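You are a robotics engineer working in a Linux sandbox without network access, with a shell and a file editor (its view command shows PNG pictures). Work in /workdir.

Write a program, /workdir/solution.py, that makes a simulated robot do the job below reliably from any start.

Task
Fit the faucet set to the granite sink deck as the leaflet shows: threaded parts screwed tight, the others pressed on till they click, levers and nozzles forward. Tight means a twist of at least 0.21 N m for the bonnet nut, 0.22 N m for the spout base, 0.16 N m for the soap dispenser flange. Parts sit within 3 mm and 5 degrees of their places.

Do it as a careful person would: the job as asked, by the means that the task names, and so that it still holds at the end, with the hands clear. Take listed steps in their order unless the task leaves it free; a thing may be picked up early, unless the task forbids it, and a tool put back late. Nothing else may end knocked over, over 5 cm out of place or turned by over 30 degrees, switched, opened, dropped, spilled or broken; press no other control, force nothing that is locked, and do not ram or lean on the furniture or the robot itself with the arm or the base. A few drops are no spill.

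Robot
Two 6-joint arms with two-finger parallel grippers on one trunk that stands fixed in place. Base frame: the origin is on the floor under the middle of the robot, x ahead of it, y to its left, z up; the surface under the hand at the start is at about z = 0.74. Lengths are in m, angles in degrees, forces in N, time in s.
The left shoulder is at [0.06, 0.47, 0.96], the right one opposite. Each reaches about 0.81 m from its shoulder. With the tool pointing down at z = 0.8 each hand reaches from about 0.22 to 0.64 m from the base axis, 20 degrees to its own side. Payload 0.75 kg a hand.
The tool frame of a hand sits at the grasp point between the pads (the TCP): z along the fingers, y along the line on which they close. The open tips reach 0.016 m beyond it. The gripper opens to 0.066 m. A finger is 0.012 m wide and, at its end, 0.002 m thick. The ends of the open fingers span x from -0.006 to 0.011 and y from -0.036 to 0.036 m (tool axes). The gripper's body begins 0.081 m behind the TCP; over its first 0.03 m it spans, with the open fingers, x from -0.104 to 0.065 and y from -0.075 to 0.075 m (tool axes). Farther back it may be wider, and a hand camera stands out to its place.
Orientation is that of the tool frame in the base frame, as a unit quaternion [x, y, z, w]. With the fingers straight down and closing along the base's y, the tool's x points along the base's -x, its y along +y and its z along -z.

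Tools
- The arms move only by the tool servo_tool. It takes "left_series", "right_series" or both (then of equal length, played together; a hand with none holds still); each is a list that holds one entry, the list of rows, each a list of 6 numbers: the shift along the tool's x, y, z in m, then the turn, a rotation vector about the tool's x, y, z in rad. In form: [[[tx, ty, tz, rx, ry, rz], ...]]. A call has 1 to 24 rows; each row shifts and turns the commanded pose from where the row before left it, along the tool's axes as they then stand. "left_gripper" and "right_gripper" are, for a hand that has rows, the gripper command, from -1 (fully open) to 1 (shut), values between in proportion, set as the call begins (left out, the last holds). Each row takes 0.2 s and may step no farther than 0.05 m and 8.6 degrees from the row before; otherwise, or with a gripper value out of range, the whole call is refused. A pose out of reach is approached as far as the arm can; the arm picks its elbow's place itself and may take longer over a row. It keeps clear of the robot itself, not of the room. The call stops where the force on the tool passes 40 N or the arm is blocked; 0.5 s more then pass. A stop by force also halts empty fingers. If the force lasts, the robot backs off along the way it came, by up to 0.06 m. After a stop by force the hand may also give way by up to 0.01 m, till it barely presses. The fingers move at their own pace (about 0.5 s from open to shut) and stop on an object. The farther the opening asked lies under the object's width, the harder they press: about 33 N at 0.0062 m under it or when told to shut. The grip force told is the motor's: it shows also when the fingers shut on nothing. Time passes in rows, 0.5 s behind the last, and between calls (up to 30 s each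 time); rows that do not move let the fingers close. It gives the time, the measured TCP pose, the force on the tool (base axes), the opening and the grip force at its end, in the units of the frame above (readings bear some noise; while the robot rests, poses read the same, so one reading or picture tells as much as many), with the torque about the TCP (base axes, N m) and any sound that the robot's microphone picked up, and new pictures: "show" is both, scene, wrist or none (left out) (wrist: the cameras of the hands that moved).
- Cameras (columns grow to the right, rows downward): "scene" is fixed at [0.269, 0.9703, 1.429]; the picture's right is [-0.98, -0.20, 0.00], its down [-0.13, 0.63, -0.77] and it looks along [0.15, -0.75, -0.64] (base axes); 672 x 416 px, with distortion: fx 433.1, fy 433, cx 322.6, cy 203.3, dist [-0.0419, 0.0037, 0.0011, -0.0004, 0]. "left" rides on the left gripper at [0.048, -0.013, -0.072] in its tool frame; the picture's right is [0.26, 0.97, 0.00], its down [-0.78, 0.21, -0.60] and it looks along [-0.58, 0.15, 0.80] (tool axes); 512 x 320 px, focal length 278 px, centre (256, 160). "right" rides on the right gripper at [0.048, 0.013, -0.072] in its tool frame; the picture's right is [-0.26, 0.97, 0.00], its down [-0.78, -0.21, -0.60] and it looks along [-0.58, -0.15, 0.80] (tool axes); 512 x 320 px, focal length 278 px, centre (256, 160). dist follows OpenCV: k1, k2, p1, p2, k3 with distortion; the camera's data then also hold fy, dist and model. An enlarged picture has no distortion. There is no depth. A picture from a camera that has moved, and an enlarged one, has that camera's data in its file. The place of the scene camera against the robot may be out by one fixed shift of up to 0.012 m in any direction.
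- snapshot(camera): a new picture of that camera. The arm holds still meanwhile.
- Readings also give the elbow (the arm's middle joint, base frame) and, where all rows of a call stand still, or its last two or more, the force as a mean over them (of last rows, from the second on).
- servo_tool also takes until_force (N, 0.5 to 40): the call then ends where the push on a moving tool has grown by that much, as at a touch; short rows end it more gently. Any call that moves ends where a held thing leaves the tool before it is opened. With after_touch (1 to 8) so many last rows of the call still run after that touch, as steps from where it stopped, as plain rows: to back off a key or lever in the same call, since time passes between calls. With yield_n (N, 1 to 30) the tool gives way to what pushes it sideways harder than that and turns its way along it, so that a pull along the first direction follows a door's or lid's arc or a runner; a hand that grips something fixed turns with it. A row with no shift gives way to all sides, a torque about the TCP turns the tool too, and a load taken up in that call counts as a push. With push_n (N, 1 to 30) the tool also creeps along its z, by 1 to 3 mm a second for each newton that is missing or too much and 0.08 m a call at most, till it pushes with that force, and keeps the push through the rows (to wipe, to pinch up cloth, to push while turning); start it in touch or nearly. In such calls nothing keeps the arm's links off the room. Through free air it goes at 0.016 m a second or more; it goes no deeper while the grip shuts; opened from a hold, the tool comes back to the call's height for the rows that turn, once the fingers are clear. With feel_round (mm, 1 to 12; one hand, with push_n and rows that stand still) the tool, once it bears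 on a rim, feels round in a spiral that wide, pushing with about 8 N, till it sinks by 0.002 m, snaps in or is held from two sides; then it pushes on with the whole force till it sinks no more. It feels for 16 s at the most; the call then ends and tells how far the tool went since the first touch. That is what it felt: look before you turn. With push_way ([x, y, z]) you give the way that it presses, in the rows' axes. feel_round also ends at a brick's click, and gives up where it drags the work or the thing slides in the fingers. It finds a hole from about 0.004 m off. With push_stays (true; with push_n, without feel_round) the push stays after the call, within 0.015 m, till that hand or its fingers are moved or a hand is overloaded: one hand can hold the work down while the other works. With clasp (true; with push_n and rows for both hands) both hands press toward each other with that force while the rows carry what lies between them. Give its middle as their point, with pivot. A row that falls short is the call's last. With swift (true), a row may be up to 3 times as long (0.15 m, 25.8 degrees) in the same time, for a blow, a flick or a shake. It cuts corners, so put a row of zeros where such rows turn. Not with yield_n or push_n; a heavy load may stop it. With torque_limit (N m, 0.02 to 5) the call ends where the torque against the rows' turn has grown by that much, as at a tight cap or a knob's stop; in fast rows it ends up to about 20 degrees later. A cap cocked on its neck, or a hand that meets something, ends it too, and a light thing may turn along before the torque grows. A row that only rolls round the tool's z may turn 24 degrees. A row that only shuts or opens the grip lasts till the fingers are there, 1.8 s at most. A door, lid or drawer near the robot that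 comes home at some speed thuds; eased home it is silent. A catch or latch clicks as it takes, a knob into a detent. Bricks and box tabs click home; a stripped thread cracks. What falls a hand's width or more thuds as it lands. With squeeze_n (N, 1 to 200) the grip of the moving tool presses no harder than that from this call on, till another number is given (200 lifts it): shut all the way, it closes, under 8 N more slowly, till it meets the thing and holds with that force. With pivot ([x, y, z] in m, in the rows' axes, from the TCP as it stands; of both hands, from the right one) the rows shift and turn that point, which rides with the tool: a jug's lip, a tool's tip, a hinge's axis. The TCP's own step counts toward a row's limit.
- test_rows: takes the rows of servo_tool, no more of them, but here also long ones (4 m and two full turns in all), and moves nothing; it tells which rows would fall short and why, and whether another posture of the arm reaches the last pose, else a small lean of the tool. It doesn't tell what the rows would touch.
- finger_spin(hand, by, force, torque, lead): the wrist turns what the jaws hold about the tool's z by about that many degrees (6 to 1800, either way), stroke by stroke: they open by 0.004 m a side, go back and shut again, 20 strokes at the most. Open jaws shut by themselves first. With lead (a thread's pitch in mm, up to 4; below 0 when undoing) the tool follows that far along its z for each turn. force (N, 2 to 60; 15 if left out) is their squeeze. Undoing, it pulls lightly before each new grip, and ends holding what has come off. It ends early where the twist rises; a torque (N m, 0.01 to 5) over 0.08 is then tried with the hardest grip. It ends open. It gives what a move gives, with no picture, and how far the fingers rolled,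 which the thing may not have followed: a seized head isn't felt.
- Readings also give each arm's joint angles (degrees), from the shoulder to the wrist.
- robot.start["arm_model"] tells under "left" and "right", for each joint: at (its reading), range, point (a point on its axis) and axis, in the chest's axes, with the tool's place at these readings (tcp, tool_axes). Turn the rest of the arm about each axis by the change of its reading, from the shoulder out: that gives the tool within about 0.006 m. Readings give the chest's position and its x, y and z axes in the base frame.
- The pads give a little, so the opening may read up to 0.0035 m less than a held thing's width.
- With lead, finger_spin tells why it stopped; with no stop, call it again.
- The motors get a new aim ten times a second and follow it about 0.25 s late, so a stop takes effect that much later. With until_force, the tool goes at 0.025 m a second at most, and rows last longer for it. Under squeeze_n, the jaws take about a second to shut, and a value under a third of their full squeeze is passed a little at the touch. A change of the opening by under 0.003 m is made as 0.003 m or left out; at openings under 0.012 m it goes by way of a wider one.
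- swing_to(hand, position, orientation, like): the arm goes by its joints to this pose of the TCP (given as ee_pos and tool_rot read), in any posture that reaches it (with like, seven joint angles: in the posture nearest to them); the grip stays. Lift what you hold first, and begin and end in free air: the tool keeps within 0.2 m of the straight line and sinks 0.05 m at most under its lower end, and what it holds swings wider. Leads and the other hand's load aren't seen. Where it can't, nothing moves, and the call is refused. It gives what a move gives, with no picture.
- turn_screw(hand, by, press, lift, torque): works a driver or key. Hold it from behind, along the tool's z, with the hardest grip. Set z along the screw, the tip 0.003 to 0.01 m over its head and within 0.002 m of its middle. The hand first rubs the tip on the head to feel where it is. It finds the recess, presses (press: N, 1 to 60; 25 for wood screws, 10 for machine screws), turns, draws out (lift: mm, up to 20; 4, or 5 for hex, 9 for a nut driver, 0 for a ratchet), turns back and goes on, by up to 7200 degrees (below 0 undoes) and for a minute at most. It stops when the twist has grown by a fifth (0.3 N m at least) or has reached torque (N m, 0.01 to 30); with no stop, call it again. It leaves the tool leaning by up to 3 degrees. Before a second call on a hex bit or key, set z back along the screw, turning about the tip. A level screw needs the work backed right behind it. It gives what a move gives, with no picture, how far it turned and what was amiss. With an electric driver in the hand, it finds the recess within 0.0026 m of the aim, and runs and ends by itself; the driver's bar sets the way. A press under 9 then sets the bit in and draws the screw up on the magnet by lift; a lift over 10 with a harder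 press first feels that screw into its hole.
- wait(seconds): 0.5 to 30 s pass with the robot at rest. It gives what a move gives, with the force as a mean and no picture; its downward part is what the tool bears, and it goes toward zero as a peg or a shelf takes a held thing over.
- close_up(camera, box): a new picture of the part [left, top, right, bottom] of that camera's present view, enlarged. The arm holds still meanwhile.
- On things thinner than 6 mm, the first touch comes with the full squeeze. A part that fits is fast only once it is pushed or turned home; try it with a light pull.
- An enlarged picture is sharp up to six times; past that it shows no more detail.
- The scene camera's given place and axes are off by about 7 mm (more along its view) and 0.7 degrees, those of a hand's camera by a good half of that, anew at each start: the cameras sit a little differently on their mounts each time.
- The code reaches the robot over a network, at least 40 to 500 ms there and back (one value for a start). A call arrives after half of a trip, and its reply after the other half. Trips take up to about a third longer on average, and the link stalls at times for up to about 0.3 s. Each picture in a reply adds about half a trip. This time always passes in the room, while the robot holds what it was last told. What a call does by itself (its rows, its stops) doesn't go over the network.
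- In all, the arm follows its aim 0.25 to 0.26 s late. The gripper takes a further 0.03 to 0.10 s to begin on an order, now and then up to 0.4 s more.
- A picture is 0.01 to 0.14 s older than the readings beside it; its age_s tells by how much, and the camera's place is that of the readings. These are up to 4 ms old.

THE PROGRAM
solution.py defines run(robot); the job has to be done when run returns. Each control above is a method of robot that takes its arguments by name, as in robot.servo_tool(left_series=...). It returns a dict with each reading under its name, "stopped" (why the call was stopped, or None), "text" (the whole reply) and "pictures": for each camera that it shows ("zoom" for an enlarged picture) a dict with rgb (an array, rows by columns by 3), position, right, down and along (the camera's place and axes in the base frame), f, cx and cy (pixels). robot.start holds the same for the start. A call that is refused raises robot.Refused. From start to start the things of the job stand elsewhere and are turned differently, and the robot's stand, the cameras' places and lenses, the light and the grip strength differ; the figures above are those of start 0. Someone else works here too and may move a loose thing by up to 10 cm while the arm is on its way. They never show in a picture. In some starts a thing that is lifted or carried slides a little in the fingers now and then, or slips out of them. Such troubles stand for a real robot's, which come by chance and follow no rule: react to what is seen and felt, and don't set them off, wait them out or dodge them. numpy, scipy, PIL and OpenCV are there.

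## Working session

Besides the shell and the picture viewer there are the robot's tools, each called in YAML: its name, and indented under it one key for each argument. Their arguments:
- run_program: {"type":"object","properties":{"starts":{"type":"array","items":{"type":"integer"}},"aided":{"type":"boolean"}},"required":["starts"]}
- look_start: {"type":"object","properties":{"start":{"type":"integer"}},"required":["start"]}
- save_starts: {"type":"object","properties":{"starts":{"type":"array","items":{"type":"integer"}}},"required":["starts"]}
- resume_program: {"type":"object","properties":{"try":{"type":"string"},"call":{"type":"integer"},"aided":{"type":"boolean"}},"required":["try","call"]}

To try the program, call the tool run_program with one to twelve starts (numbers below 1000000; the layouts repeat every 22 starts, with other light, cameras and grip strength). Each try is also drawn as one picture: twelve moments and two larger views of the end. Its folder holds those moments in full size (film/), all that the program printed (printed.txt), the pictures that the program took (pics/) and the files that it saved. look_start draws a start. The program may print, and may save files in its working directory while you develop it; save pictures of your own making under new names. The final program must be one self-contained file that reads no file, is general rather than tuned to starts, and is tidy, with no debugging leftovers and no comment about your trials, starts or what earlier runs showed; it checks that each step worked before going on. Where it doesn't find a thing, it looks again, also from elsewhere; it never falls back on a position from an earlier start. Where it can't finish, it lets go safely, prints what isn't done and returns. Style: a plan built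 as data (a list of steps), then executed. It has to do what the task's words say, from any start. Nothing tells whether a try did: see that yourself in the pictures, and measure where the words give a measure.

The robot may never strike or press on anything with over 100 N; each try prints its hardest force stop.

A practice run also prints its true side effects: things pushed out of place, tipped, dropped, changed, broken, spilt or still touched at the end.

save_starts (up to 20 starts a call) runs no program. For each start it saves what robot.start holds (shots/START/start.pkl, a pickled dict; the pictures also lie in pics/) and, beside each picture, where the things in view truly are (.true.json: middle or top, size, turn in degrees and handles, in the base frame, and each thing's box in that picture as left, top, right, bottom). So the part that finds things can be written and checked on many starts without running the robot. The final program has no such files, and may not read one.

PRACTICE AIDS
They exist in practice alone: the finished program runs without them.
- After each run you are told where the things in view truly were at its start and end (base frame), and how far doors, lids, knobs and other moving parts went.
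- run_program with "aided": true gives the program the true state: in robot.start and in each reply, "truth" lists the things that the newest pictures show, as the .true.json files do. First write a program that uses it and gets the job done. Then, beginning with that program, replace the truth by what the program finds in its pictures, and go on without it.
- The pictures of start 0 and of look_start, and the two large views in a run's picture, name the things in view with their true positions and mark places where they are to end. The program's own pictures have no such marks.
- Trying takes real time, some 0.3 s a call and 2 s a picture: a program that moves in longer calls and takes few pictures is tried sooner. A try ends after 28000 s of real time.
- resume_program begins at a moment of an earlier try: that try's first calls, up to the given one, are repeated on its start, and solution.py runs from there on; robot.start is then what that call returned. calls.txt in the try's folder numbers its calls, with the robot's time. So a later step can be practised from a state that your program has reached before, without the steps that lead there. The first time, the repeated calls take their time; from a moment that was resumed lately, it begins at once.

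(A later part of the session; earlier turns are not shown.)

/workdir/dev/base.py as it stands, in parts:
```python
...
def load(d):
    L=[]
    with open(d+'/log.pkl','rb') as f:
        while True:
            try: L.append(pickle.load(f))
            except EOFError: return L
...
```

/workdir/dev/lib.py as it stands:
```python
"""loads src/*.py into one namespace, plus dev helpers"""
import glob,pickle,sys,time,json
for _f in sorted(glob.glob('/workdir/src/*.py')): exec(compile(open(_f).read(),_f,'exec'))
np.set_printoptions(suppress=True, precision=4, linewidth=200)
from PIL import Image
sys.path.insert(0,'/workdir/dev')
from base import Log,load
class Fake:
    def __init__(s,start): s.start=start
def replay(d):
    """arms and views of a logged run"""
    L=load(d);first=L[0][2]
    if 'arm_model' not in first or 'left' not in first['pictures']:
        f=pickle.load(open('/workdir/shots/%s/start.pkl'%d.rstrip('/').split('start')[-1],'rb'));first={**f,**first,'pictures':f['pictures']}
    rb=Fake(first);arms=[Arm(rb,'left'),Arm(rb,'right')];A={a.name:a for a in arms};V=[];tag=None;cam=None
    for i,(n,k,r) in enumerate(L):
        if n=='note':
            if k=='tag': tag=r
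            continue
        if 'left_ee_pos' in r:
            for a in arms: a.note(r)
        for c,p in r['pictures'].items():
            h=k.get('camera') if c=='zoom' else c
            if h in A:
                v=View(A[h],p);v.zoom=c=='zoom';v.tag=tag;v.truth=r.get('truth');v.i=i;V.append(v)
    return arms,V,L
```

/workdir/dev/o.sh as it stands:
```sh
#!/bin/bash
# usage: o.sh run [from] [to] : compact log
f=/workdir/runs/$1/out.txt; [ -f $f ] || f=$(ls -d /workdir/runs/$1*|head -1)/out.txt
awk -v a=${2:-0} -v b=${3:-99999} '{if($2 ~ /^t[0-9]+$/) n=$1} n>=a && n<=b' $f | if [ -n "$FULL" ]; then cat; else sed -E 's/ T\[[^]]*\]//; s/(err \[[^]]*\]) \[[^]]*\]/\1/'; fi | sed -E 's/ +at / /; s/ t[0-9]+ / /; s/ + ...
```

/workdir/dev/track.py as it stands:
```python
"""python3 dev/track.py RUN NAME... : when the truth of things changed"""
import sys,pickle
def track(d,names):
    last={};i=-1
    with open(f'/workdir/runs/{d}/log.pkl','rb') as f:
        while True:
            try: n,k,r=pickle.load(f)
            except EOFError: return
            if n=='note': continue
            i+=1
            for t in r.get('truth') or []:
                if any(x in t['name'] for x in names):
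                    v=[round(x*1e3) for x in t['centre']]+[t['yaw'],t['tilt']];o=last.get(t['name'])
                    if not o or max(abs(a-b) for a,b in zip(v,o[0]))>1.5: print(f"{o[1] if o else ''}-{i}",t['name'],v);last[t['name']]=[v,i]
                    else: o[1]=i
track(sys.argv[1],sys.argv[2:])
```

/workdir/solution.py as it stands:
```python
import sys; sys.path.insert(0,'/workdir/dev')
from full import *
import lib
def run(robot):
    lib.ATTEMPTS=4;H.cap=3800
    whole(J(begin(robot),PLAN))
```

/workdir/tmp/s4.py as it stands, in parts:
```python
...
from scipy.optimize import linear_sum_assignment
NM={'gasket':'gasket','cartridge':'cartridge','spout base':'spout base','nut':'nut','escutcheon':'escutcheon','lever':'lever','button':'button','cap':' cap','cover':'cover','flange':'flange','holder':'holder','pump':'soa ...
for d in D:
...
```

```bash
cd /workdir; grep -l squeeze_n runs/*/solution.py runs/*/out.txt 2>/dev/null | head -20; grep -h squeeze_n runs/*/out.txt | cut -c1-60,130-200 | head -30; for n in 0 2 5; do echo == $n; awk '/^STEP 1 /{p=1} p' runs/039_start$n/steps.txt | grep -v "^FIND" | awk '/^STEP/{printf "\n%s %s %s:",$3,$4,$5;next} /grab/{printf " g(%s%s t%s)",$3,$5,$(NF>12&&$0~/>/?NF-8:NF-4);next} /enter/{printf " e%s%s",$4,($5=="MISS"?"MISS":"");next} /screw/{printf " tw%s",$6;next} /check/{printf " c(%s %s|%s)",$4,$6,$12;next} {printf " {%s}",substr($0,3,75)}' | cut -c1-1100; done
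```

```text
runs/037_start0/out.txt
runs/037_start14/out.txt
runs/037_start16/out.txt
runs/037_start3/out.txt
runs/037_start5/out.txt
14 t33 l n2 {'squeeze_n': 2.5} at [380.4 -169.2 802.8] err [
12 t28 r n2 {'squeeze_n': 2.5} at [378.2 -325.1 799.8] err [
12 t30 r n2 {'squeeze_n': 2.5} at [375.1 -330.7 803.2] err [.0 
12 t29 r n2 {'squeeze_n': 2.5} at [451.8 -169.1 801.1] err [7 
12 t29 r n2 {'squeeze_n': 2.5} at [341.1 -374.6 803.7] err [
== 0

blue cartridge #172: g(r4 ttilt) g(l0 t20) e6 c(0.3 0.0|-1)
red cartridge #217: g(l4 t50) e6 c(-0.5 0.0|0)
spout base #245: g(l1 t25) e15 tw0.57 c(0.2 0.0|0)
nut #325 t829: g(l1 t20) e9 tw0.44 c(-0.8 0.0|0)
nut #398 t1014: g(l2 t35) e10 tw0.42 c(-0.2 0.0|0)
escutcheon #503 t1241: g(l2 t15) e11 c(-0.1 0.0|0)
escutcheon #533 t1297: g(l1 t35) e10 c(0.0 0.0|0)
cold lever #563: g(l1 t20) e6 c(-0.0 -0.4|0)
hot lever #591: g(l2 t35) e6 c(0.3 1.1|0)
blue button #622: g(r4 ttilt) g(l1 t20) e5 c(-0.9 0.0|0)
red button #666: g(l3 t40) e5 c(-1.3 0.0|-1)
cap #691 t1588: g(l4 t50) e6 c(2.2 0.0|)
cover #719 t1638: g(r2 t45) e14 c(-0.4 0.0|)
flange #753 t1710: g(l1 t25) e6 tw0.47 c(1.0 0.0|)
holder #826 t1900: g(r4 ttilt) {TROUBLE #845 Lost('the holder is not where it was') < fit mount aim_at sigh} {MOVED holder [383 -80 763] by 96 lean 0}
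holder #878 t2057: g(l1 t20) e5 c(0.6 0.0|)
pump #906 t2132: g(r7 ttilt) g(l4 t26) e10 c(0.2 0.0|0)
pump head #954: g(l1 t5) e13 c(-0.1 3.1|) g(l0 t15) c(-0.2 3.1|) g(l0 t14) c(-0.5 3.2|) g(l0 t14) c(-0.2 3.1|) g(l0 t14) c(-0.4 3.1|) g(l0 t14) c(-0.2 3.2|) g(l0 t14) c(-0.5 3.0|) g(l0 t14) c(-0.1 3.1|) g(l0 t14) c(-0.1 3.1|) g(l0 t14) c(-0.3 3.2|) g(l0 t14) c(-0.4 3.1|) g(l0 t14) c(-0.1 3.0|) g(l0 t14) c(-0.2 3.1|) g(l0 t14) c(-0.4 3.1|) g(l0 t14) {TROUBLE #1157 Failed('the pump head does not sit right') < fit finish}
pump head #1188: c(place look|check)
pump head #1222: c(-0.7 2.4|) {again #1239 True clicks 0} c(-1.5 2.9|) g(l0 t19) {face #1252 -1.2} c(-0.5 2.3|)
sprayer #1256 t2905: g(l11 t32) e8 c(-0.4 -75.7|0) g(l0 t25) c(-0.4 -1.2|0)
spout #1297 t3017: g(l4 t45) e35MISS {TROUBLE #1344 Failed('the spout lies badly in the fingers') < fit mount ins} {MOVED spout [568 657 756] by 160 lean 88}
spout #1383 t3261: {TROUBLE #1386 Lost('the spout is not where it was') < fit mount aim_at sigh} {MOVED spout [560 674 756] by 16 lean 88}
spout #1421 t3433: {TROUBLE #1424 Lost('the spout is not where it was') < fit mount aim_at sigh} {MOVED spout [556 661 755] by 13 lean 90}
spout #1456 t3580: {TROUBLE #1458 Lost('the spout is not where it was') < fit mount aim_at sigh} {FT ['spout'] #1461 t 3625 cpu 518 real 4815 MB 374}
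== 2

blue cartridge #102: g(r1 t30) e7 c(-0.2 0.0|-1)
red cartridge #132: g(r4 ttilt) g(l0 t20) e7 c(0.5 0.0|0)
spout base #179: g(l1 t25) e36 tw0.47 c(-0.6 0.0|0)
nut #284 t688: g(r1 t30) e9 tw0.36 c(-0.4 0.0|0)
nut #388 t918: g(l2 t30) e10 tw0.41 c(-0.1 0.0|0)
escutcheon #459 t1120: g(r1 t30) e10 c(0.1 0.0|0)
escutcheon #490 t1182: g(l1 t15) e10 c(0.8 0.0|0)
cold lever #521: g(r2 t30) e6 c(0.3 -1.1|0)
hot lever #549: g(l1 t20) e6 c(0.6 0.2|0)
blue button #579: g(r1 t30) e5 c(-0.3 0.0|0)
red button #605: g(r4 ttilt) g(l1 t20) e5 {NOT FAST #644} c(0.4 0.0|1) {again #657 True clicks 1} c(-0.6 0.0|0)
cap #659 t1512: g(l0 t15) {DRAG #669 -1 [-23.9 -2.1] 8.6 True} {MOVED deck [538 12 775] by 6 lean 0} {MOVED spout stud [533 52 822] by 5 lean 0} {MOVED cold valve [544 -27 820] by 8 lean 0} {MOVED sprayer hole [554 -107 794] by 10 lean 0} {MOVED soap stud [564 -186 816] by 13 lean 0} {MOVED gasket [533 52 811] by 5 lean 0} {MOVED blue cartridge [544 -27 838] by 8 lean 0} {MOVED spout base [533 52 832] by 5 lean 0} {MOVED nut [544 -27 830] by 8 lean 0} {MOVED escutcheon [544 -27 827] by 8 lean 0} {MOVED cold lever [519 -30 862] by 7 lean 0} {MOVED blue button [544 -27 880] by 7 lean 0} g(l2 t30) e5 c(2.2 0.0|)
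cover #725 t1708: g(l1 t20) e7 c(1.7 0.0|)
flange #750 t1760: g(r1 t15) e7 tw0.29 c(0.1 0.0|)
holder #824 t1948: g(r1 t20) e5 c(1.3 0.0|)
pump #848 t1991: g(r4 t27) e9 c(0.4 0.0|0)
pump head #877: g(r1 t15) e12 {face #904 -1.4} c(0.7 -0.7|)
sprayer #912 t2114: g(l15 ttilt) g(r11 t31) e7 {face #948 6.3} c(-0.8 83.7|0) g(r2 t34) c(-0.3 0.1|0)
spout #970 t2284: g(l3 t41) e7 c(-1.4 -2.3|0) {FT [] #1000 t 2366 cpu 236 real 3243 MB 395}
== 5

blue cartridge #93: g(r1 t20) e7 c(-0.2 0.0|-1)
red cartridge #123: g(r4 t55) e7 c(0.1 0.0|-1)
spout base #156: g(l1 t20) e41MISS e40MISS e40MISS {TROUBLE #292 Failed('the spout base does not go in') < fit mount insert}
spout base #331: g(l1 t20) e41MISS e38 tw0.38 c(-0.4 0.0|0)
nut #492 t1140: g(r1 t20) e9 tw0.37 c(-0.6 0.0|0)
nut #564 t1326: g(l3 t15) e9 tw0.51 c(-0.6 0.0|0)
escutcheon #671 t1572: g(r1 t20) e10 c(0.5 0.0|0)
escutcheon #700 t1634: g(l1 t15) e10 c(1.5 0.0|0)
cold lever #729: g(r1 t25) e14 c(0.4 -0.4|0)
hot lever #767: g(l1 t15) e6 {NOT FAST #794} c(1.4 1.8|1) {again #807 True clicks 0} c(1.2 1.8|1)
blue button #809: g(r1 t25) e5 c(0.2 0.0|0)
red button #834: g(r5 t55) e5 {NOT FAST #859} c(2.4 0.0|2) {again #874 True clicks 1} c(0.0 0.0|1)
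cap #876 t1992: g(l0 t15) {DRAG #886 -1 [-23.9 -1.3] 8.6 True} {MOVED deck [483 13 778] by 4 lean 0} {MOVED cold valve [487 -27 823] by 6 lean 0} {MOVED sprayer hole [496 -107 798] by 8 lean 0} {MOVED soap stud [504 -186 820] by 10 lean 0} {MOVED blue cartridge [487 -27 841] by 6 lean 0} {MOVED nut [487 -27 833] by 6 lean 0} {MOVED escutcheon [487 -27 830] by 6 lean 0} {MOVED cold lever [462 -29 865] by 6 lean 0} {MOVED blue button [487 -27 884] by 6 lean 0} g(l9 ttilt) g(l1 t15) e6 c(1.4 0.0|)
cover #953 t2215: g(r7 ttilt) g(l4 t60) e31 c(-0.6 0.0|)
flange #1031 t2395: g(r1 t10) {TROUBLE #1039 Lost('the flange is not in the fingers') < fit mount lift fee}
flange #1073 t2531: g(r1 t10) e15 tw0.30 c(0.7 0.0|)
holder #1154 t2756: g(r1 t15) e14 c(0.7 0.0|)
pump #1187 t2818: g(r4 t22) e9 c(0.4 0.0|0)
pump head #1216: g(l1 t15) {DRAG #1227 -1 [-13.8 -2.1] 5.0 True} {MOVED deck [474 13 778] by 6 lean 0} {MOVED spout stud [468 53 825] by 4 lean 0} {MOVED cold valve [481 -26 824] by 7 lean 0} {MOVED sprayer hole [494 -105 798] by 11 lean 0} {MOVED soap stud [507 -184 821] by 14 lean 0} {MOVED gasket [468 53 814] by 4 lean 0} {MOVED blue cartridge [481 -26 842] by 7 lean 0} {MOVED nut [481 -26 834] by 7 lean 0} {MOVED escutcheon [481 -26 831] by 7 lean 0} {MOVED cold lever [456 -30 866] by 7 lean 0} {MOVED blue button [481 -26 884] by 7 lean 0} {MOVED spout base [468 53 835] by 4 lean 0} {MOVED holder [494 -105 819] by 11 lean 0} {MOVED pump [507 -184 824] by 14 lean 0} {MOVED flange [507 -184 825] by 14 lean 0} g(r0 t15) {DRAG #1266 1 [-13.9 -1.7] -5.0 True} {MOVED deck [475 15 779] by 8 lean 0} {MOVED air gap body [442 212 829] by 19 lean 0} {MOVED hot valve [455 133 823] by 13 lean 0} {MOVED spout stud [468 54 825] by 8 lean 0} {MOVED cold valve [481 -25 824] by 8 lean 0} {MOVED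 sprayer hole [494 -104 798] by 13 lean 0} {MOVED soap stud [507 -183 821] by 19 lean 0} {MOVED gasket [4
sprayer #1425 t3631: g(l1 t15) {DRAG #1436 -1 [28.8 1.3] -10.3 True} {MOVED sprayer hole [493 -106 798] by 5 lean 0} {MOVED soap stud [491 -186 820] by 6 lean 0} {MOVED holder [493 -106 819] by 5 lean 0} {MOVED pump [491 -186 824] by 6 lean 0} {MOVED flange [491 -186 825] by 6 lean 0} {MOVED pump head [469 -186 863] by 6 lean 0} g(l14 ttilt) g(r10 t32) e7 c(-0.5 79.8|1) g(r1 t19) c(-1.3 -0.6|1)
spout #1525 t3983: {ASH u_maxrss>>10)} {       ~~~~~~~~~~~^^} {File "/workdir/src/90_job.py", line 88, in carry_out} {  self.fit(step)} {  ~~~~~~~~^^^^^^} {File "/workdir/dev/full.py", line 26, in fit} {  if s.arm.reply["time_s"]>getattr(H,'cap',1e9): raise TimeoutError} {                                                 ^^^^^^^^^^^^^^^^^^} {meoutError} {}
```

```bash
cd /workdir; for d in runs/037_start*; do grep -A3 squeeze_n $d/out.txt | grep -o "gap [0-9.]*\( [0-9.]*\)\?" | tr '\n' ' '; echo; done; python3 dev/track.py 039_start0 "cold lever" gooseneck "pump head" | awk -F'-' '$1>950' | sed 's/gooseneck //;s/ handle//;s/soap //' | tr '\n' ';' | cut -c1-2200; echo; dev/o.sh 039_start0 1297 1346 | grep -v "^ *fit deck" | cut -c1-125
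```

```text
gap 63.7  gap 50.0  
gap 49.6  gap 49.3  
gap 49.0  gap 49.0  
gap 48.7  gap 29.4  gap 29.4  
gap 51.5  gap 31.3  gap 31.3  
1304-1305 spout [587, 524, 893, -87.0, 1];1305-1306 spout [620, 403, 1061, 146.0, 39];1306-1307 spout [695, 248, 963, 90.0, 5];1308-1309 spout [651, 160, 906, -39.0, 144];1309-1310 spout [651, 160, 899, -39.0, 144];1311-1312 spout [652, 160, 894, -39.0, 145];1315-1316 spout [655, 159, 945, -39.0, 144];1316-1317 spout [654, 159, 914, -39.0, 145];1317-1318 spout [652, 160, 897, -39.0, 146];1319-1320 spout [652, 160, 895, -39.0, 146];1323-1324 spout [656, 160, 949, -39.0, 145];1324-1325 spout [653, 162, 926, -39.0, 145];1325-1326 spout [649, 166, 910, -39.0, 147];1326-1327 spout [650, 164, 898, -39.0, 148];1328-1329 spout [649, 162, 898, -40.0, 149];1329-1330 spout [653, 163, 944, -40.0, 149];1330-1331 spout [652, 164, 926, -40.0, 150];1331-1332 spout [646, 168, 901, -40.0, 151];1332-1333 spout [651, 162, 899, -40.0, 151];1336-1337 spout [651, 164, 930, -40.0, 150];1337-1338 spout [652, 164, 925, -40.0, 150];1338-1339 spout [649, 167, 914, -40.0, 151];1339-1340 spout [648, 166, 900, -40.0, 152];1340-1341 spout [648, 161, 901, -41.0, 155];1342-1343 spout [652, 163, 938, -41.0, 154];1343-1344 cold lever [635, 233, 859, 111.0, 5];1343-1344 spout [679, 282, 909, -41.0, 146];1345-1346 cold lever [634, 235, 859, 116.0, 5];1345-1346 spout [582, 407, 976, 27.0, 163];1346-1347 spout [589, 532, 876, 94.0, 167];1347-1348 spout [565, 652, 770, -88.0, 77];

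1298 l n17 [476.2 624.3 1003.1] err [-3.0 -0.6 0.1] F[1 0 3] gap 66.1
   fit spout 3.5 score 0.63 moved [1.4 -1.4 -1.5] turned [0.3 -0.2 0.3] -> [635.4 529.5 748.9]
  grab #1298 l cost 4 grip spout 72/12 tilt 45 [579 526 848]
1299 l n13 [553.3 589.0 995.3] err [-80.9 97.8 121.8] F[-11 -1 -3] gap 38.0
1300 l n24 [632.2 489.7 873.5] err [-1.9 -1.4 0.1] F[2 -1 2] gap 38.0
1301 l n7 [631.1 513.4 846.9] err [-2.5 -1.8 -2.5] F[17 -4 -3] gap 38.0
1302 l n4 [633.1 522.1 844.2] err [-0.3 -0.2 1.8] F[5 -1 1] gap 38.0
1303 l n4 [631.9 527.5 837.1] err [-1.4 0.9 -1.1] F[-12 1 2] gap 38.0
1304 l n2 [632.6 527.4 837.0] err [-0.7 0.8 -1.2] F[-1 -1 3] gap 19.4
1305 l n9 [634.8 527.9 882.4] err [1.5 1.3 -3.8] F[8 -1 -7] gap 19.4
   fit spout 1.2 score 0.51 moved [-2.5 -0.5 -0.6] turned [-0.3 -0.0 0.3] -> [59.0 0.2 63.1]
   fit spout 3.5 score 0.55 moved [-5.7 -0.8 4.2] turned [-0.1 4.1 1.0] -> [61.4 0.7 62.3]
   fit spout 1 score 0.46 moved [-1.8 -1.8 -2.4] turned [-3.0 0.1 -0.6] -> [59.1 1.2 63.5]
1306 l n22 [583.3 360.9 1070.7] err [-52.3 104.1 110.5] F[2 -1 -8] gap 19.4
1307 l n24 [636.0 256.5 953.9] err [0.5 -0.3 -6.3] F[16 -1 -2] gap 19.3
   fit spout 1.2 score 0.51 moved [0.6 -0.5 0.8] turned [0.0 1.8 -0.1] -> [61.6 -0.5 61.5]
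   fit spout 3.5 score 0.54 moved [-0.2 -0.2 2.1] turned [0.2 4.3 -0.6] -> [63.2 -1.1 59.4]
   fit spout 1 score 0.52 moved [-0.3 -0.8 1.4] turned [1.3 0.8 1.4] -> [61.0 -0.4 62.2]
1309 l n21 [608.4 150.0 952.9] err [-1.4 0.2 -6.5] F[-12 4 -4] gap 19.3
1310 l n4 [609.5 149.9 945.4] err [-0.4 0.1 -6.0] F[4 -1 -0] gap 19.3
1311 l n4 [609.5 149.8 945.0] err [-0.3 -0.0 -0.4] F[-4 2 -1] gap 19.3
1312 l n4 [609.7 149.9 940.8] err [-0.1 0.0 -1.2] F[-14 5 -2] gap 19.3 push 1
1313 l n4 [610.3 149.1 940.7] err [0.5 -0.8 2.9] F[3 0 4] gap 19.3 push 1
1314 l n3 [610.0 148.3 940.5] err [0.2 -1.6 2.8] F[-7 2 5] gap 19.3 push 4
1315 l n3 [610.1 148.2 940.4] err [0.3 -1.7 2.8] F[-2 1 10] gap 19.3 push 8
1316 l n6 [611.7 148.7 989.9] err [1.9 -1.2 24.5] F[-14 4 -6] gap 19.3
1317 l n4 [611.9 148.7 959.9] err [1.1 -1.2 0.5] F[2 -1 -0] gap 19.3
1318 l n4 [610.2 149.6 943.7] err [-0.6 -0.2 -7.7] F[6 -2 -1] gap 19.3
1319 l n4 [610.3 149.6 943.3] err [-0.5 -0.3 -2.1] F[5 -1 -1] gap 19.3
1320 l n4 [611.2 149.8 941.7] err [0.4 -0.1 1.4] F[11 -2 7] gap 19.3 push 1
1321 l n3 [611.1 149.7 941.5] err [0.3 -0.2 2.8] F[9 -2 7] gap 19.3 push 2
1322 l n3 [611.0 149.9 941.3] err [0.2 0.0 2.8] F[10 -2 10] gap 19.3 push 6
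1323 l n3 [610.7 149.7 941.0] err [-0.1 -0.2 2.7] F[7 -1 11] gap 19.3 push 8
1324 l n6 [612.7 149.9 993.8] err [1.9 0.1 28.4] F[-14 4 -6] gap 19.3
1325 l n4 [611.1 151.3 972.4] err [1.3 -0.1 13.0] F[13 -4 -1] gap 19.3
1326 l n6 [608.4 153.9 956.5] err [-1.4 2.5 -13.0] F[-15 4 -5] gap 19.3 push 6
1327 l n8 [610.1 151.1 943.4] err [0.3 -0.2 -10.0] F[12 -3 7] gap 19.3 push 5
1328 l n7 [609.1 149.4 942.8] err [-0.7 -2.0 2.4] F[7 -1 10] gap 19.3 push 5
1329 l n3 [608.8 149.3 942.7] err [-1.0 -2.0 2.8] F[6 -1 12] gap 19.3 push 8
1330 l n6 [611.1 149.9 987.7] err [1.3 -1.5 22.3] F[-8 2 -6] gap 19.3
1331 l n4 [610.3 150.4 970.9] err [1.5 0.1 11.4] F[14 -4 -1] gap 19.3
1332 l n5 [606.4 153.6 947.0] err [-2.4 3.2 -20.8] F[-8 3 -4] gap 19.3 push 6
1333 l n10 [610.5 147.6 943.0] err [1.6 -2.8 -1.0] F[13 -3 6] gap 19.3 push 1
1334 l n4 [608.9 148.4 942.4] err [0.1 -1.9 2.3] F[12 -3 8] gap 19.3 push 2
1335 l n3 [608.1 149.4 942.0] err [-0.7 -1.0 2.6] F[-7 2 3] gap 19.3 push 5
1336 l n3 [608.1 149.8 941.6] err [-0.7 -0.6 2.6] F[1 -0 10] gap 19.3 push 8
1337 l n6 [609.2 150.0 973.9] err [0.4 -0.3 8.4] F[-1 0 -6] gap 19.3
1338 l n4 [609.9 150.3 968.4] err [1.6 0.9 9.0] F[15 -4 -2] gap 19.3
1339 l n4 [608.3 152.1 958.0] err [-0.0 2.7 -7.4] F[-8 2 -3] gap 19.3 push 4
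1340 l n6 [607.7 150.5 943.6] err [-0.6 1.2 -11.4] F[6 -1 2] gap 19.3 push 6
1341 l n7 [607.0 145.3 942.6] err [-1.3 -4.1 2.0] F[7 -1 10] gap 19.3 push 5
1342 l n3 [606.7 145.6 942.4] err [-1.6 -3.7 2.8] F[-14 3 4] gap 19.3 push 8
1343 l n6 [609.8 147.3 979.7] err [1.5 -2.1 14.3] F[-6 1 -6] gap 19.3
  enter #1343 calls 35 MISS
1344 l n10 [635.9 271.7 955.1] err [-0.6 1.1 -6.3] F[13 -1 -2] gap 19.3 heard: pop
   fit spout 1.2 score 0.13 moved [0.2 0.3 0.2] turned [0.6 -0.5 -0.7] -> [60.5 -1.9 61.9]
   fit spout 3.5 score 0.20 moved [5.9 0.3 2.1] turned [0.4 4.1 -1.1] -> [71.1 -2.1 57.9]
   fit spout 1 score 0.13 moved [-1.6 -0.7 1.0] turned [1.0 0.0 1.1] -> [61.1 -0.9 61.6]
  TROUBLE #1344 Failed('the spout lies badly in the fingers') < fit mount insert line_up measure_hold measure_hold
1346 l n22 [606.0 369.6 1011.3] err [-26.8 -156.7 145.4] F[-1 0 -1] gap 19.3
```

```bash
cd /workdir; dev/o.sh 039_start0 984 1012 | grep -v "fit deck" | FULL=1 cut -c1-135; python3 dev/track.py 039_start0 "pump head" | tail -4; echo; grep -A4 "^STEP 3 " runs/039_start2/steps.txt | cut -c1-100;  dev/o.sh 039_start2 186 226 | cut -c1-110 | grep -v "push [0-4]$"
```

```text
984 l n4 [607.6 390.0 868.0] err [1.5 0.2 1.1] F[7 -2 16] gap 22.3 push 9
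985 l n3 [607.5 390.0 867.8] err [1.4 0.2 2.8] F[10 -2 21] gap 22.3 push 14
986 l n3 [606.4 389.4 866.4] err [0.3 -0.4 1.6] F[9 -1 23] gap 22.1 push 21 heard: snap
987 l n3 [605.8 389.2 867.0] err [-0.3 -0.6 1.5] F[-3 -1 -0] gap 21.8
988 l n2 [605.7 389.7 866.4] err [-0.4 -0.1 1.0] F[-2 0 -0] gap 38.7
989 l n7 [604.5 390.3 900.2] err [1.1 0.8 -0.1] F[0 0 -4] gap 38.7
990 l n3 [604.9 390.3 929.3] err [1.5 0.7 -1.0] F[1 -0 -4] gap 65.7
   fit pump head 0.4 score 0.48 moved [-0.6 1.3 -0.0] turned [-0.5 -0.1 3.8] -> [603.5 387.5 849.3]
  check #991 h -0.1 turn 3.1 lean 1
992 l n4 [605.8 388.7 900.0] err [1.6 0.7 -0.3] F[12 -2 -1] gap 65.7
   fit pump head 3.5 score 0.40 moved [-0.6 -0.5 0.8] turned [-0.0 0.0 0.2] -> [602.9 387.0 850.2]
  grab #992 l cost 0 grip pump head 3/9.0 tilt 15 [625 389 861]
993 l n3 [596.9 384.9 904.4] err [1.7 0.9 -0.6] F[11 -2 -1] gap 38.7
994 l n5 [600.4 385.7 886.0] err [0.6 -0.2 -0.6] F[1 -0 3] gap 38.7
995 l n4 [602.3 387.2 876.6] err [0.2 0.4 -0.3] F[-1 0 2] gap 38.7
996 l n4 [602.8 388.2 868.9] err [-0.8 0.7 -2.3] F[-6 1 2] gap 38.7
997 l n2 [603.3 387.6 868.8] err [-0.3 0.1 -2.4] F[-7 0 1] gap 22.1
998 l n4 [603.8 387.7 869.0] err [0.2 0.3 -2.1] F[9 -3 -1] gap 22.3
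   fit pump head 1.2 score 0.50 moved [0.8 -0.5 -0.1] turned [-0.6 -0.4 0.5] -> [6.0 -0.3 17.9]
   fit pump head 3.5 score 0.45 moved [0.9 -0.5 -0.2] turned [-0.8 -0.5 0.6] -> [6.1 -0.2 17.8]
   fit pump head 1 score 0.47 moved [0.9 -0.6 -0.2] turned [-0.5 -0.5 0.6] -> [6.1 -0.3 17.8]
1000 l n2 [604.1 388.6 869.6] err [0.5 1.2 -1.6] F[1 -1 -4] gap 39.2
1001 l n7 [595.5 385.5 904.5] err [0.4 1.0 -0.5] F[6 -1 -3] gap 39.2
1002 l n3 [596.4 384.6 935.3] err [1.4 0.2 0.3] F[0 -0 -4] gap 66.1
   fit pump head 0.4 score 0.42 moved [-0.6 0.9 -0.3] turned [-0.7 0.2 2.4] -> [603.3 387.5 849.0]
  check #1003 h -0.2 turn 3.1 lean 1
1004 l n4 [607.6 387.7 902.6] err [3.5 -0.4 2.6] F[-4 1 1] gap 66.1
   fit pump head 3.5 score 0.42 moved [-0.5 -0.4 0.7] turned [-0.0 0.1 -0.0] -> [602.8 387.2 849.7]
  grab #1004 l cost 0 grip pump head 3/9.0 tilt 14 [625 389 861]
1005 l n3 [599.5 385.8 903.6] err [3.9 1.3 -1.0] F[11 -2 -1] gap 39.1
1006 l n5 [600.7 386.3 885.7] err [0.7 0.0 -0.5] F[-2 0 2] gap 39.1
1007 l n4 [603.0 388.2 877.6] err [0.8 0.9 1.1] F[1 -1 3] gap 39.1
1008 l n4 [603.4 388.1 869.0] err [-0.2 0.3 -1.7] F[-3 0 2] gap 39.1
1009 l n2 [603.9 387.7 868.8] err [0.3 -0.1 -1.9] F[-3 0 4] gap 22.3
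1010 l n4 [604.4 388.0 869.1] err [0.8 0.3 -1.6] F[11 -3 -1] gap 22.3
   fit pump head 1.2 score 0.51 moved [0.8 -0.1 -0.6] turned [-0.9 -0.5 0.1] -> [6.6 -0.0 17.7]
   fit pump head 3.5 score 0.48 moved [0.8 -0.1 -0.7] turned [-1.4 -0.5 0.0] -> [6.7 0.0 17.5]
   fit pump head 1 score 0.51 moved [0.8 -0.1 -0.6] turned [-0.8 -0.4 0.1] -> [6.6 -0.0 17.7]
1012 l n2 [604.4 388.1 869.2] err [0.8 0.4 -1.5] F[11 -3 -2] gap 39.2

STEP 3 spout base #179 t445
  grab #180 l cost 1 grip spout base 14/9.0 tilt 25 at [442 190 761]
  enter #224 calls 36 [0.8 -0.3]
  screw #280 calls 56 twist 0.47
  check #284 h -0.6 turn 0.0 lean 1 | true foot 0 tilt 0
186 l n8 [440.8 190.5 820.7] err [-0.5 0.8 -0.4] F[2 -2 -6] gap 35.2
   fit spout base 1.2 score 0.51 moved [-0.3 -0.3 0.1] turned [0.0 0.0 -0.0] -> [14.1 -0.3 30.9]
   fit spout base 3.5 score 0.48 moved [-0.3 -0.3 0.1] turned [-0.0 0.1 -0.1] -> [14.1 -0.3 30.9]
187 l n16 [548.9 84.4 884.3] err [1.7 1.4 -2.8] F[2 -1 1] gap 35.2
   fit spout base 1.2 score 0.50 moved [-0.1 0.4 0.2] turned [-0.1 0.2 0.1] -> [14.1 0.1 31.0]
   fit spout base 3.5 score 0.50 moved [-0.1 0.4 0.2] turned [-0.0 0.2 0.1] -> [14.1 0.1 31.0]
   fit deck+ 2 score 0.49 moved [-0.3 0.2 0.3] turned [0.0 -0.0 -0.2] -> [-0.1 2.0 0.1]
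189 l n8 [556.1 52.2 883.7] err [-0.5 1.3 -1.9] F[-11 12 -2] gap 35.2
190 l n4 [556.5 51.7 873.9] err [-0.1 0.9 -3.6] F[-6 6 -0] gap 35.2
191 l n4 [557.0 51.1 872.6] err [0.4 0.3 1.1] F[-1 1 1] gap 35.2
195 l n3 [557.0 49.6 866.5] err [0.4 -1.2 3.0] F[2 -3 15] gap 35.2 push 8
196 l n6 [554.6 49.5 890.0] err [-1.9 -1.3 -1.6] F[0 -0 -6] gap 35.2
197 l n4 [554.6 49.7 884.0] err [-1.4 -0.6 -1.5] F[4 -3 1] gap 35.2
198 l n4 [554.5 49.2 874.9] err [-1.6 -1.1 -2.7] F[-10 10 -1] gap 35.2
199 l n4 [554.8 49.1 871.5] err [-1.3 -1.2 -0.0] F[-9 8 -1] gap 35.2
203 l n3 [557.1 49.6 866.5] err [1.0 -0.7 3.0] F[1 -2 11] gap 35.2 push 8
204 l n6 [558.1 49.4 891.2] err [2.1 -1.0 -0.3] F[-1 0 -6] gap 35.2
205 l n4 [558.2 49.0 886.7] err [2.1 -1.8 1.2] F[13 -14 -1] gap 35.2
206 l n4 [557.2 52.0 874.3] err [1.2 1.1 -3.3] F[5 -4 1] gap 35.2
207 l n4 [555.6 52.8 866.8] err [-0.5 2.0 -4.7] F[7 -7 3] gap 35.2
210 l n3 [556.4 50.2 866.6] err [0.3 -0.7 2.8] F[4 -4 11] gap 35.2 push 8
211 l n6 [555.8 49.2 896.4] err [-0.3 -1.6 4.8] F[0 0 -6] gap 35.2
212 l n4 [557.4 47.2 890.4] err [0.8 -3.1 4.9] F[-6 6 -1] gap 35.2
213 l n4 [554.3 50.4 867.7] err [-2.3 0.1 -9.8] F[7 -8 0] gap 35.2
214 l n4 [555.4 51.4 867.8] err [-1.2 1.1 -3.7] F[1 -2 -1] gap 35.2
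216 l n4 [556.3 51.2 866.6] err [-0.2 0.8 -2.6] F[-1 0 5] gap 35.2 push 5
217 l n4 [556.5 51.2 866.5] err [-0.0 0.8 2.9] F[-0 -1 11] gap 35.2 push 8
218 l n6 [558.8 49.4 900.4] err [2.2 -0.9 8.8] F[-0 -0 -6] gap 35.2
219 l n4 [559.8 48.8 896.2] err [2.7 -1.1 10.6] F[-4 4 0] gap 35.2
220 l n5 [553.9 53.8 885.1] err [-3.2 4.0 -8.0] F[-9 9 -2] gap 35.2 push 5
221 l n6 [556.4 50.9 876.3] err [-0.7 1.1 -5.8] F[3 -3 2] gap 35.2 push 6
222 l n5 [556.3 51.0 866.7] err [-0.8 1.2 -6.6] F[2 -2 3] gap 35.2 push 8
223 l n6 [557.5 50.2 858.3] err [0.4 0.4 -5.4] F[3 -3 2] gap 35.2 push 8
224 l n5 [557.4 50.5 850.1] err [0.3 0.7 -5.2] F[4 -4 6] gap 35.2 push 8
  enter #224 calls 36 [0.8 -0.3]
226 l n3 [557.3 50.3 850.2] err [-0.1 -0.1 1.2] F[5 -7 -4] gap 35.2
```

```bash
cd /workdir; for d in 038_start0 038_start1 038_start3 038_start7 038_start10 039_start0 039_start2 039_start3 039_start5 039_start16; do echo -n "$d: "; grep -E "fit gasket (0.4|1) |  check #" runs/$d/out.txt | head -12 | awk '/fit/{printf "%s:%s ",$3,$5} /check/{printf "[h%s l%s true %s/%s] ",$4,$8,$12,$14; if(++n>2) exit}' | cut -c1-260; echo; done; echo; grep -h -E "fit [a-z ]+ 0.4 score" runs/039_start[025]/out.txt runs/033_start1/out.txt| sed -E 's/ *fit (.*) 0.4 score ([0-9.]+).*/\1:\2/' | awk -F: '{a[$1]=a[$1]" "$2} END{for(k in a) print k,substr(a[k],1,70)}'; cat src/30_fit.py | sed -n 60,135p
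```

```text
038_start0: 0.4:0.71 1:0.31 [h-0.1 l0 true 0/0] 

038_start1: 0.4:0.68 1:0.39 [h-0.4 l1 true 0/0] 

038_start3: 0.4:0.66 1:0.49 [h0.1 l1 true 0/0] 

038_start7: 0.4:0.10 1:0.64 [h18.5 l24 true 8/23] 0.4:0.12 1:0.64 [h19.7 l21 true 7/21] 0.4:0.69 1:0.31 [h0.1 l0 true 0/0] 

038_start10: 0.4:0.09 1:0.80 [h19.9 l19 true 9/18] 0.4:0.41 1:0.75 [h18.4 l28 true 3/29] 0.4:0.70 1:0.47 [h-0.4 l0 true 0/0] 

039_start0: 0.4:0.12 1:0.21 0.4:0.15 1:0.10 0.4:0.71 1:0.35 [h-0.2 l0 true 0/0] [h0.3 l0 true -1/0] [h-0.5 l1 true 0/0] 

039_start2: 0.4:0.69 1:0.36 [h0.4 l0 true 0/0] [h-0.2 l0 true -1/0] [h0.5 l0 true 0/0] 

039_start3: 0.4:0.16 1:0.30 [h21.8 l5 true -7/46] 0.4:0.09 1:0.17 0.4:0.12 1:0.17 

039_start5: 0.4:0.09 1:0.22 0.4:0.27 1:0.21 [h-4.8 l0 true -6/44] [h-0.2 l1 true -1/2] [h0.1 l1 true -1/1] 

039_start16: 0.4:0.12 1:0.13 0.4:0.12 1:0.13 


flange  0.56 0.55 0.56 0.45
sprayer  0.38 0.42 0.36 0.40 0.38 0.46 0.42 0.42 0.50 0.48 0.42 0.47
cap  0.57 0.56 0.60 0.64
nut  0.58 0.63 0.57 0.49 0.51 0.53 0.51 0.48
red button  0.36 0.53 0.47 0.43 0.44 0.39
pump  0.44 0.48 0.31 0.40
cold lever  0.49 0.56 0.50 0.55
escutcheon  0.54 0.64 0.56 0.56 0.57 0.50 0.52 0.52
gasket  0.12 0.15 0.71 0.69 0.09 0.27 0.34 0.36 0.35 0.28 0.11 0.00 0.17 0.55
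pump head  0.48 0.42 0.41 0.42 0.42 0.41 0.42 0.43 0.42 0.42 0.42 0.42 0.42 0.42
spout base  0.48 0.52 0.44 0.48
blue cartridge  0.47 0.43 0.34 0.36
spout  0.54 0.00 0.00 0.00
blue button  0.49 0.54 0.44 0.37 0.47
hot lever  0.55 0.59 0.53 0.47 0.45
holder  0.64 0.52 0.50 0.59
cover  0.50 0.39 0.32 0.43
red cartridge  0.33 0.39 0.34 0.38
    def search(self, pose, frame):
        """Edges of the picture within 5 pixels across each edge point (offsets and strengths), and how a
        step of the pose in the frame moves the points that way."""
        points, pixels, normals = self.place(pose)
        offsets = np.arange(-5, 5.1, 0.5)
        spots = pixels[:, None] + offsets[:, None] * normals[:, None]
        along_x, along_y = (look_up(image, spots) for image in self.gradients[:2])
        nx, ny = normals.T[..., None, None]
        across = np.linalg.norm(along_x * nx + along_y * ny, axis=2)
        before, here, after = across[:, :-2], across[:, 1:-1], across[:, 2:]
        peak = (here > before) & (here >= after)
        offsets = offsets[1:-1] + peak * 0.25 * (before - after) / np.minimum(before - 2 * here + after, -1e-9)
        strength = peak * np.maximum(here - 2 * np.linalg.norm(along_y * nx - along_x * ny, axis=2)[:, 1:-1], 0) ** 2
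        moves = np.concatenate([np.broadcast_to(frame[:3, None, :3].transpose(2, 1, 0), (3,) + points.shape),
                                np.cross(frame[:3, :3].T[:, None], points - frame[:3, 3])])
        effect = ((self.pixels(points + 1e-5 * moves) - pixels) * normals).sum(-1).T / 1e-5
        return offsets, strength / (strength + self.gradients[2] ** 2), effect


def sightings(shape, pose, views, grain, others=(), margin=8, most=500):
    found = [Sighting(shape, pose, view, grain, others, margin, most) for view in views]
    return [sighting for sighting in found if sighting.share]


def refine(shape, pose, views, spread, frame=None, others=(), grains=(0.7, 0.35), expected=None):
    """Fits a pose to the views and returns it with the share of its edges that were found.

    The spread gives the likely shift (mm) and turn (degrees) from the expected pose, along the frame's axes.
    """
    frame = shift(*apply(pose, shape.middle[None])[0]) if frame is None else frame
    stiffness = (np.array(spread) * np.repeat([MM, DEG], 3)) ** -2.0
    start = inverse(frame) @ (pose if expected is None else expected)
    step, score = to_step(inverse(frame) @ pose @ inverse(start)), 0.0
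    for grain in grains:
        seen = sightings(shape, pose, views, grain * MM, others)
        if not seen:
            return pose, 0.0
        trust = np.concatenate([np.full(len(s.local), 25 * math.sqrt(s.share) / len(s.local) / (0.25 + (0.15 * MM / s.grain) ** 2))
                                for s in seen])
        for widths in ((1.8, 1.3, 1.0), (1.0, 0.8, 0.7)):
            offsets, strength, effect = map(np.concatenate, zip(*[sighting.search(pose, frame) for sighting in seen]))
            change = np.zeros(6)
            for width in widths:
                match = strength * np.exp(-0.5 * ((offsets - (effect @ change)[:, None]) / width) ** 2)
                weights = match * (trust / (match.sum(1) + 0.15))[:, None]
                change = np.linalg.solve(effect.T * weights.sum(1) @ effect + np.diag(stiffness),
                                         effect.T @ (weights * offsets).sum(1) - stiffness * step)
            step += change
            pose = frame @ from_step(step) @ start
        score = score or np.average(match.max(1), weights=trust)
    return pose, score


def locate(shape, pose, views, spread, frame=None, others=(), tries=3, grain=0.9):
    """Like refine, but first searches all the poses within three times the spread."""
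    frame = shift(*apply(pose, shape.middle[None])[0]) if frame is None else frame
    sizes = np.array(spread) * np.repeat([MM, DEG], 3)
    seen = sightings(shape, pose, views, grain * MM, others, 8 + 4 * max(spread[:3]) / grain, 160)
    if not seen:
        return pose, 0.0
    points = apply(inverse(frame) @ pose, seen[0].local)
    moves = sizes * np.r_[1, 1, 1, [np.sqrt((np.cross(axis, points) ** 2).sum(1).mean()) for axis in np.eye(3)]]
    pitch = seen[0].grain * 1.3
    while np.prod(2 * np.floor(3 * moves / pitch) + 1) > 9000:
        pitch *= 1.1
    grid = np.stack(np.meshgrid(*[np.arange(-(3 * move // pitch), 3 * move // pitch + 1) * pitch / max(move, 1e-9)
                                  for move in moves]), -1).reshape(-1, 6)
    grid = grid[(grid ** 2).sum(1) < 11]
    poses = frame @ from_step(grid * sizes) @ inverse(frame) @ pose
    merit = np.average([s.rate(poses) for s in seen], 0, [s.share for s in seen]) - PRIOR * (grid ** 2).sum(1)
    fits = []
    for _ in range(tries):
        best = merit.argmax()
        fits.append(refine(shape, poses[best], views, spread, frame, others, expected=pose))
        merit[np.linalg.norm((grid - grid[best]) * moves, axis=1) < 2.5 * pitch] = -1
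    return max(fits, key=lambda fit: fit[1] - PRIOR * ((to_step(inverse(frame) @ fit[0] @ inverse(pose) @ frame) / sizes) ** 2).sum())
```

```bash
cd /workdir; cat > tmp/g2.py <<'EOF'
import sys,pickle,glob,numpy as np
for d in sys.argv[1:]:
    out=[];last={}
    with open('/workdir/runs/'+d+'/log.pkl','rb') as f:
        while 1:
            try: n,k,r=pickle.load(f)
            except EOFError: break
            if n!='servo_tool': continue
            for a in('left','right'):
                if a+'_gripper' in k:
                    c=(1-k[a+'_gripper'])*33;g=r[a+'_finger_gap']*1e3;F=r[a+'_grip_force'];o=last.get(a,66)
                    if c>5 and c<o-1: out.append(f'{a[0]}{c:.0f}:{g-c:+.1f}'+(f'/{F:.0f}' if F else ''))
                    last[a]=c
    print(d,' '.join(out))
EOF
python3 tmp/g2.py 039_start0 039_start2 039_start5 | cut -c1-600; dev/o.sh 039_start9 64 72 | cut -c1-120; dev/o.sh 039_start16 66 74 | cut -c1-120
```

```text
039_start0 l47:+1.1/4 l47:+3.9/19 r30:+0.1 l30:+0.1/0 l30:+0.1 l52:-0.0/0 l48:+0.1 l48:+0.1/0 l62:+0.1/0 l62:+0.2/0 l43:-0.2 l43:+0.0/0 r36:-0.0 l36:-0.0 l36:-0.0/0 l51:-0.5/0 r57:+0.4 l47:-0.4 r48:-0.3 l48:+0.1/0 r32:-0.1 l17:+0.5/0 l39:-0.1/0 l39:-0.3 l39:+0.1 l39:+0.1 l39:+0.1 l39:+0.1/0 l39:+0.1 l39:+0.1/0 l39:+0.1/0 l39:+0.1/0 l39:+0.1 l39:+0.1/0 l39:+0.1/0 l39:+0.1/0 l39:+0.1 l8:-1.0/0 l39:-0.5 l40:+0.0/0 l40:+0.0 l38:+0.0/0
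039_start2 r47:+1.1/4 r30:-0.1/0 r30:-0.1 l30:-0.1/0 l52:-0.0 r48:+0.1 l48:+0.1 r62:+0.6 l62:+0.6/0 r43:-0.2 l43:+0.0/0 r36:+0.1 r36:+0.1/0 l36:+0.1 l8:+0.3/0 l46:+0.0/0 l51:+0.3 l57:+0.0/0 r47:-0.1/0 r48:-0.4/0 r17:+0.0/0 r39:-0.4/0 l40:-0.2 r40:+0.0/0 r43:+0.2/0 l38:-0.5
039_start5 r47:+0.3 r30:-0.1/0 r30:-0.1/0 l52:-0.0 l52:-0.0 r48:-0.1/0 l48:-0.1 r62:+0.6/0 l62:+0.6/0 r43:+0.0 l43:+0.0/0 l15:-0.2/0 r36:-0.0 r36:-0.0 l8:+0.3/0 l46:-0.3 l45:+0.1 l51:-0.4 r57:+0.0 l57:-0.2 r47:-0.1/0 r47:-0.1/0 r48:-0.1 r17:-0.2/0 l57:-0.2 r48:-0.2 r48:-0.1 r48:-0.1/0 l33:+0.0/0 r39:-0.1 l57:+0.0 l40:-0.2/0 r40:-0.6 r43:+0.0
64 r n3 [451.5 -333.4 829.3] err [1.2 0.2 0.3] F[7 4 -3] gap 66.1
65 r n4 [451.7 -333.6 819.9] err [-0.1 0.6 -0.3] F[1 1 3] gap 66.1
66 r n4 [453.0 -334.3 810.0] err [-0.5 0.4 -0.3] F[1 1 3] gap 66.1
67 r n4 [453.2 -335.4 803.7] err [-1.3 -0.4 -0.6] F[-2 0 3] gap 66.1
68 r n2 [453.7 -336.2 803.5] err [-0.8 -1.2 -0.9] F[-1 -0 3] gap 45.7 stopped in row 2 (right hand): the held thing left
69 r n2 [453.7 -336.2 803.5] err [-0.0 -0.0 0.0] F[-0 -0 -1] gap 45.7
70 r n2 [453.7 -336.3 803.5] err [-0.0 -0.1 0.0] F[0 -0 -1] gap 45.7
71 r n8 [455.8 -335.5 858.4] err [2.1 0.7 6.9] F[-1 0 -5] gap 45.7
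   fit gasket 1.2 score 0.83 moved [-0.0 0.4 -1.2] turned [-0.2 0.5 -0.1] -> [4.6 0.4 13.0]
   fit gasket 3.5 score 0.83 moved [0.0 0.5 -1.4] turned [-0.2 0.7 -0.2] -> [4.7 0.5 12.8]
   ring lean 1.0 [-152.7 -438.9 34.5] hold [4.6 0.4 13.0] gap 0.0457 5.0
66 r n4 [366.0 -322.6 816.0] err [0.2 -0.0 0.7] F[1 2 3] gap 66.0
67 r n4 [369.3 -325.6 805.4] err [-0.3 0.2 -1.2] F[1 2 3] gap 66.0
68 r n4 [370.9 -328.5 800.0] err [-1.1 -0.8 -1.4] F[-0 1 3] gap 66.0
69 r n2 [371.7 -328.2 800.1] err [-0.3 -0.5 -1.4] F[0 2 4] gap 48.5
70 r n2 [371.8 -328.1 800.1] err [-0.2 -0.4 -1.4] F[-0 1 5] gap 48.5
71 r n2 [371.8 -328.1 800.1] err [-0.2 -0.4 -1.4] F[-1 -0 5] gap 48.5
72 r n9 [370.8 -329.6 828.3] err [-1.2 -1.9 -21.1] F[1 -0 -0] gap 47.3 stopped in row 5 (right hand): the held thing lef
73 r n6 [372.9 -328.3 853.9] err [1.0 -0.7 4.5] F[-1 -1 -5] gap 47.3
   fit gasket 1.2 score 0.09 moved [1.1 0.1 0.9] turned [0.3 1.9 -0.1] -> [5.9 0.1 12.5]
   fit gasket 3.5 score 0.15 moved [-8.8 -0.1 -5.2] turned [-0.4 -0.5 0.6] -> [-4.0 -0.1 6.4]
  TROUBLE #74 Failed('the gasket lies badly in the fingers') < fit mount lift measure_hold measure_hold
```

```bash
cd /workdir; for x in "038_start7 14" "038_start10 30" "039_start9 87" "039_start12 69" "038_start5 12" "038_start16 12" "039_start3 69" "039_start5 67" "039_start0 68" "039_start6 70" "038_start1 29" "038_start14 14"; do set -- $x; echo -n "$1: "; grep -E "^($2|$(($2+1))) t" runs/$1/out.txt | sed -E 's/.* gap //; s/in row . \([a-z ]*\): //' | cut -c1-100 | tr '\n' '|'; echo; done; grep -h "held thing left" runs/039_start9/out.txt | head -1 | cut -c100-500; grep -c "held thing left" runs/039_*/out.txt
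```

```text
038_start7: 45.4 stopped the held thing left the tool; the commanded pose is now the measured one|45.4 |
038_start10: 46.0 stopped the held thing left the tool; the commanded pose is now the measured one|45.9 |
039_start9: 45.5 stopped the held thing left the tool; the commanded pose is now the measured one|45.5 |
039_start12: 46.0 stopped the held thing left the tool; the commanded pose is now the measured one|46.0 |
038_start5: 48.3 stopped the held thing left the tool; the commanded pose is now the measured one|46.7 |
038_start16: 48.0 |47.5 |
039_start3: 46.8 stopped the held thing left the tool; the commanded pose is now the measured one|47.6 |
039_start5: 47.3 stopped the held thing left the tool; the commanded pose is now the measured one|47.4 stopped the held thing left the tool; the commanded pose is now the measured one|
039_start0: 48.1 |48.1 |
039_start6: 48.0 |48.0 |
038_start1: 47.6 |47.6 |
038_start14: 48.2 |48.2 |
01] gap 45.7 stopped in row 2 (right hand): the held thing left the tool; the commanded pose is now the measured one
runs/039_start0/out.txt:1
runs/039_start12/out.txt:3
runs/039_start16/out.txt:1
runs/039_start2/out.txt:0
runs/039_start3/out.txt:1
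runs/039_start5/out.txt:4
runs/039_start6/out.txt:0
runs/039_start9/out.txt:2
```

```bash
cd /workdir; free -m; cat /sys/fs/cgroup/memory.max 2>/dev/null; for n in 0 2 3 5 6 9 12 16; do echo -n "$n: "; stat -c %y runs/039_start$n/cal.pkl runs/039_start$n/steps.txt | cut -c12-19 | tr '\n' ' '; grep -o " t [0-9]* cpu.*" runs/039_start$n/steps.txt || echo; done; du -sh runs; df -h /workdir | tail -1; awk '/^STEP 17 /{p=1} /^STEP 18 /{exit} p' runs/039_start5/steps.txt | grep -v "MOVED [^d]" | cut -c1-110
```

```text
               total        used        free      shared  buff/cache   available
Mem:            3984         333        3129          13         761        3651
Swap:              0           0           0
0: 08:26:55 09:40:40  t 3625 cpu 518 real 4815 MB 374
2: 08:27:16 09:14:30  t 2366 cpu 236 real 3243 MB 395
3: 08:27:12 08:44:46  t 1368 cpu 323 real 1458 MB 430
5: 08:26:46 09:45:38 
6: 08:27:16 08:33:54  t 738 cpu 164 real 819 MB 306
9: 08:27:03 08:34:41  t 730 cpu 172 real 854 MB 309
12: 08:27:04 08:34:33  t 785 cpu 163 real 859 MB 309
16: 08:27:05 08:35:37  t 845 cpu 161 real 923 MB 307
5.4G	runs
/dev/vda        252G  6.9G   75G   9% /
STEP 17 pump head #1216 t2872
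  grab #1218 l cost 1 grip cover 27/9.0 tilt 15 at [461 211 841]
  DRAG #1227 -1 [-13.8 -2.1] 5.0 True
FIND #1256 26 missing [] 27 s
  MOVED deck [474 13 778] by 6 lean 0
  grab #1257 r cost 0 grip holder 23/9.0 tilt 15 at [494 -105 819]
  DRAG #1266 1 [-13.9 -1.7] -5.0 True
FIND #1296 26 missing [] 28 s
  MOVED deck [475 15 779] by 8 lean 0
  grab #1299 r cost 0 grip holder 23/9.0 tilt 15 at [495 -102 818]
  DRAG #1308 1 [-13.9 -1.7] -5.0 True
FIND #1338 26 missing [] 27 s
  MOVED deck [472 13 779] by 9 lean 0
  grab #1341 r cost 0 grip holder 23/9.0 tilt 15 at [490 -105 818]
  DRAG #1350 1 [-13.9 -1.4] -5.0 True
FIND #1380 26 missing [] 26 s
  MOVED deck [471 13 779] by 8 lean 0
  grab #1382 l cost 11 grip pump head 14/3.5 tilt 50 at [628 6 755] > [361 -139]
  grab #1399 r cost 1 grip pump head 3/9.0 tilt 10 at [372 -157 755]
  enter #1414 calls 5 [-0.3 0.5]
  check #1425 h -0.3 turn 2.2 lean 1
```

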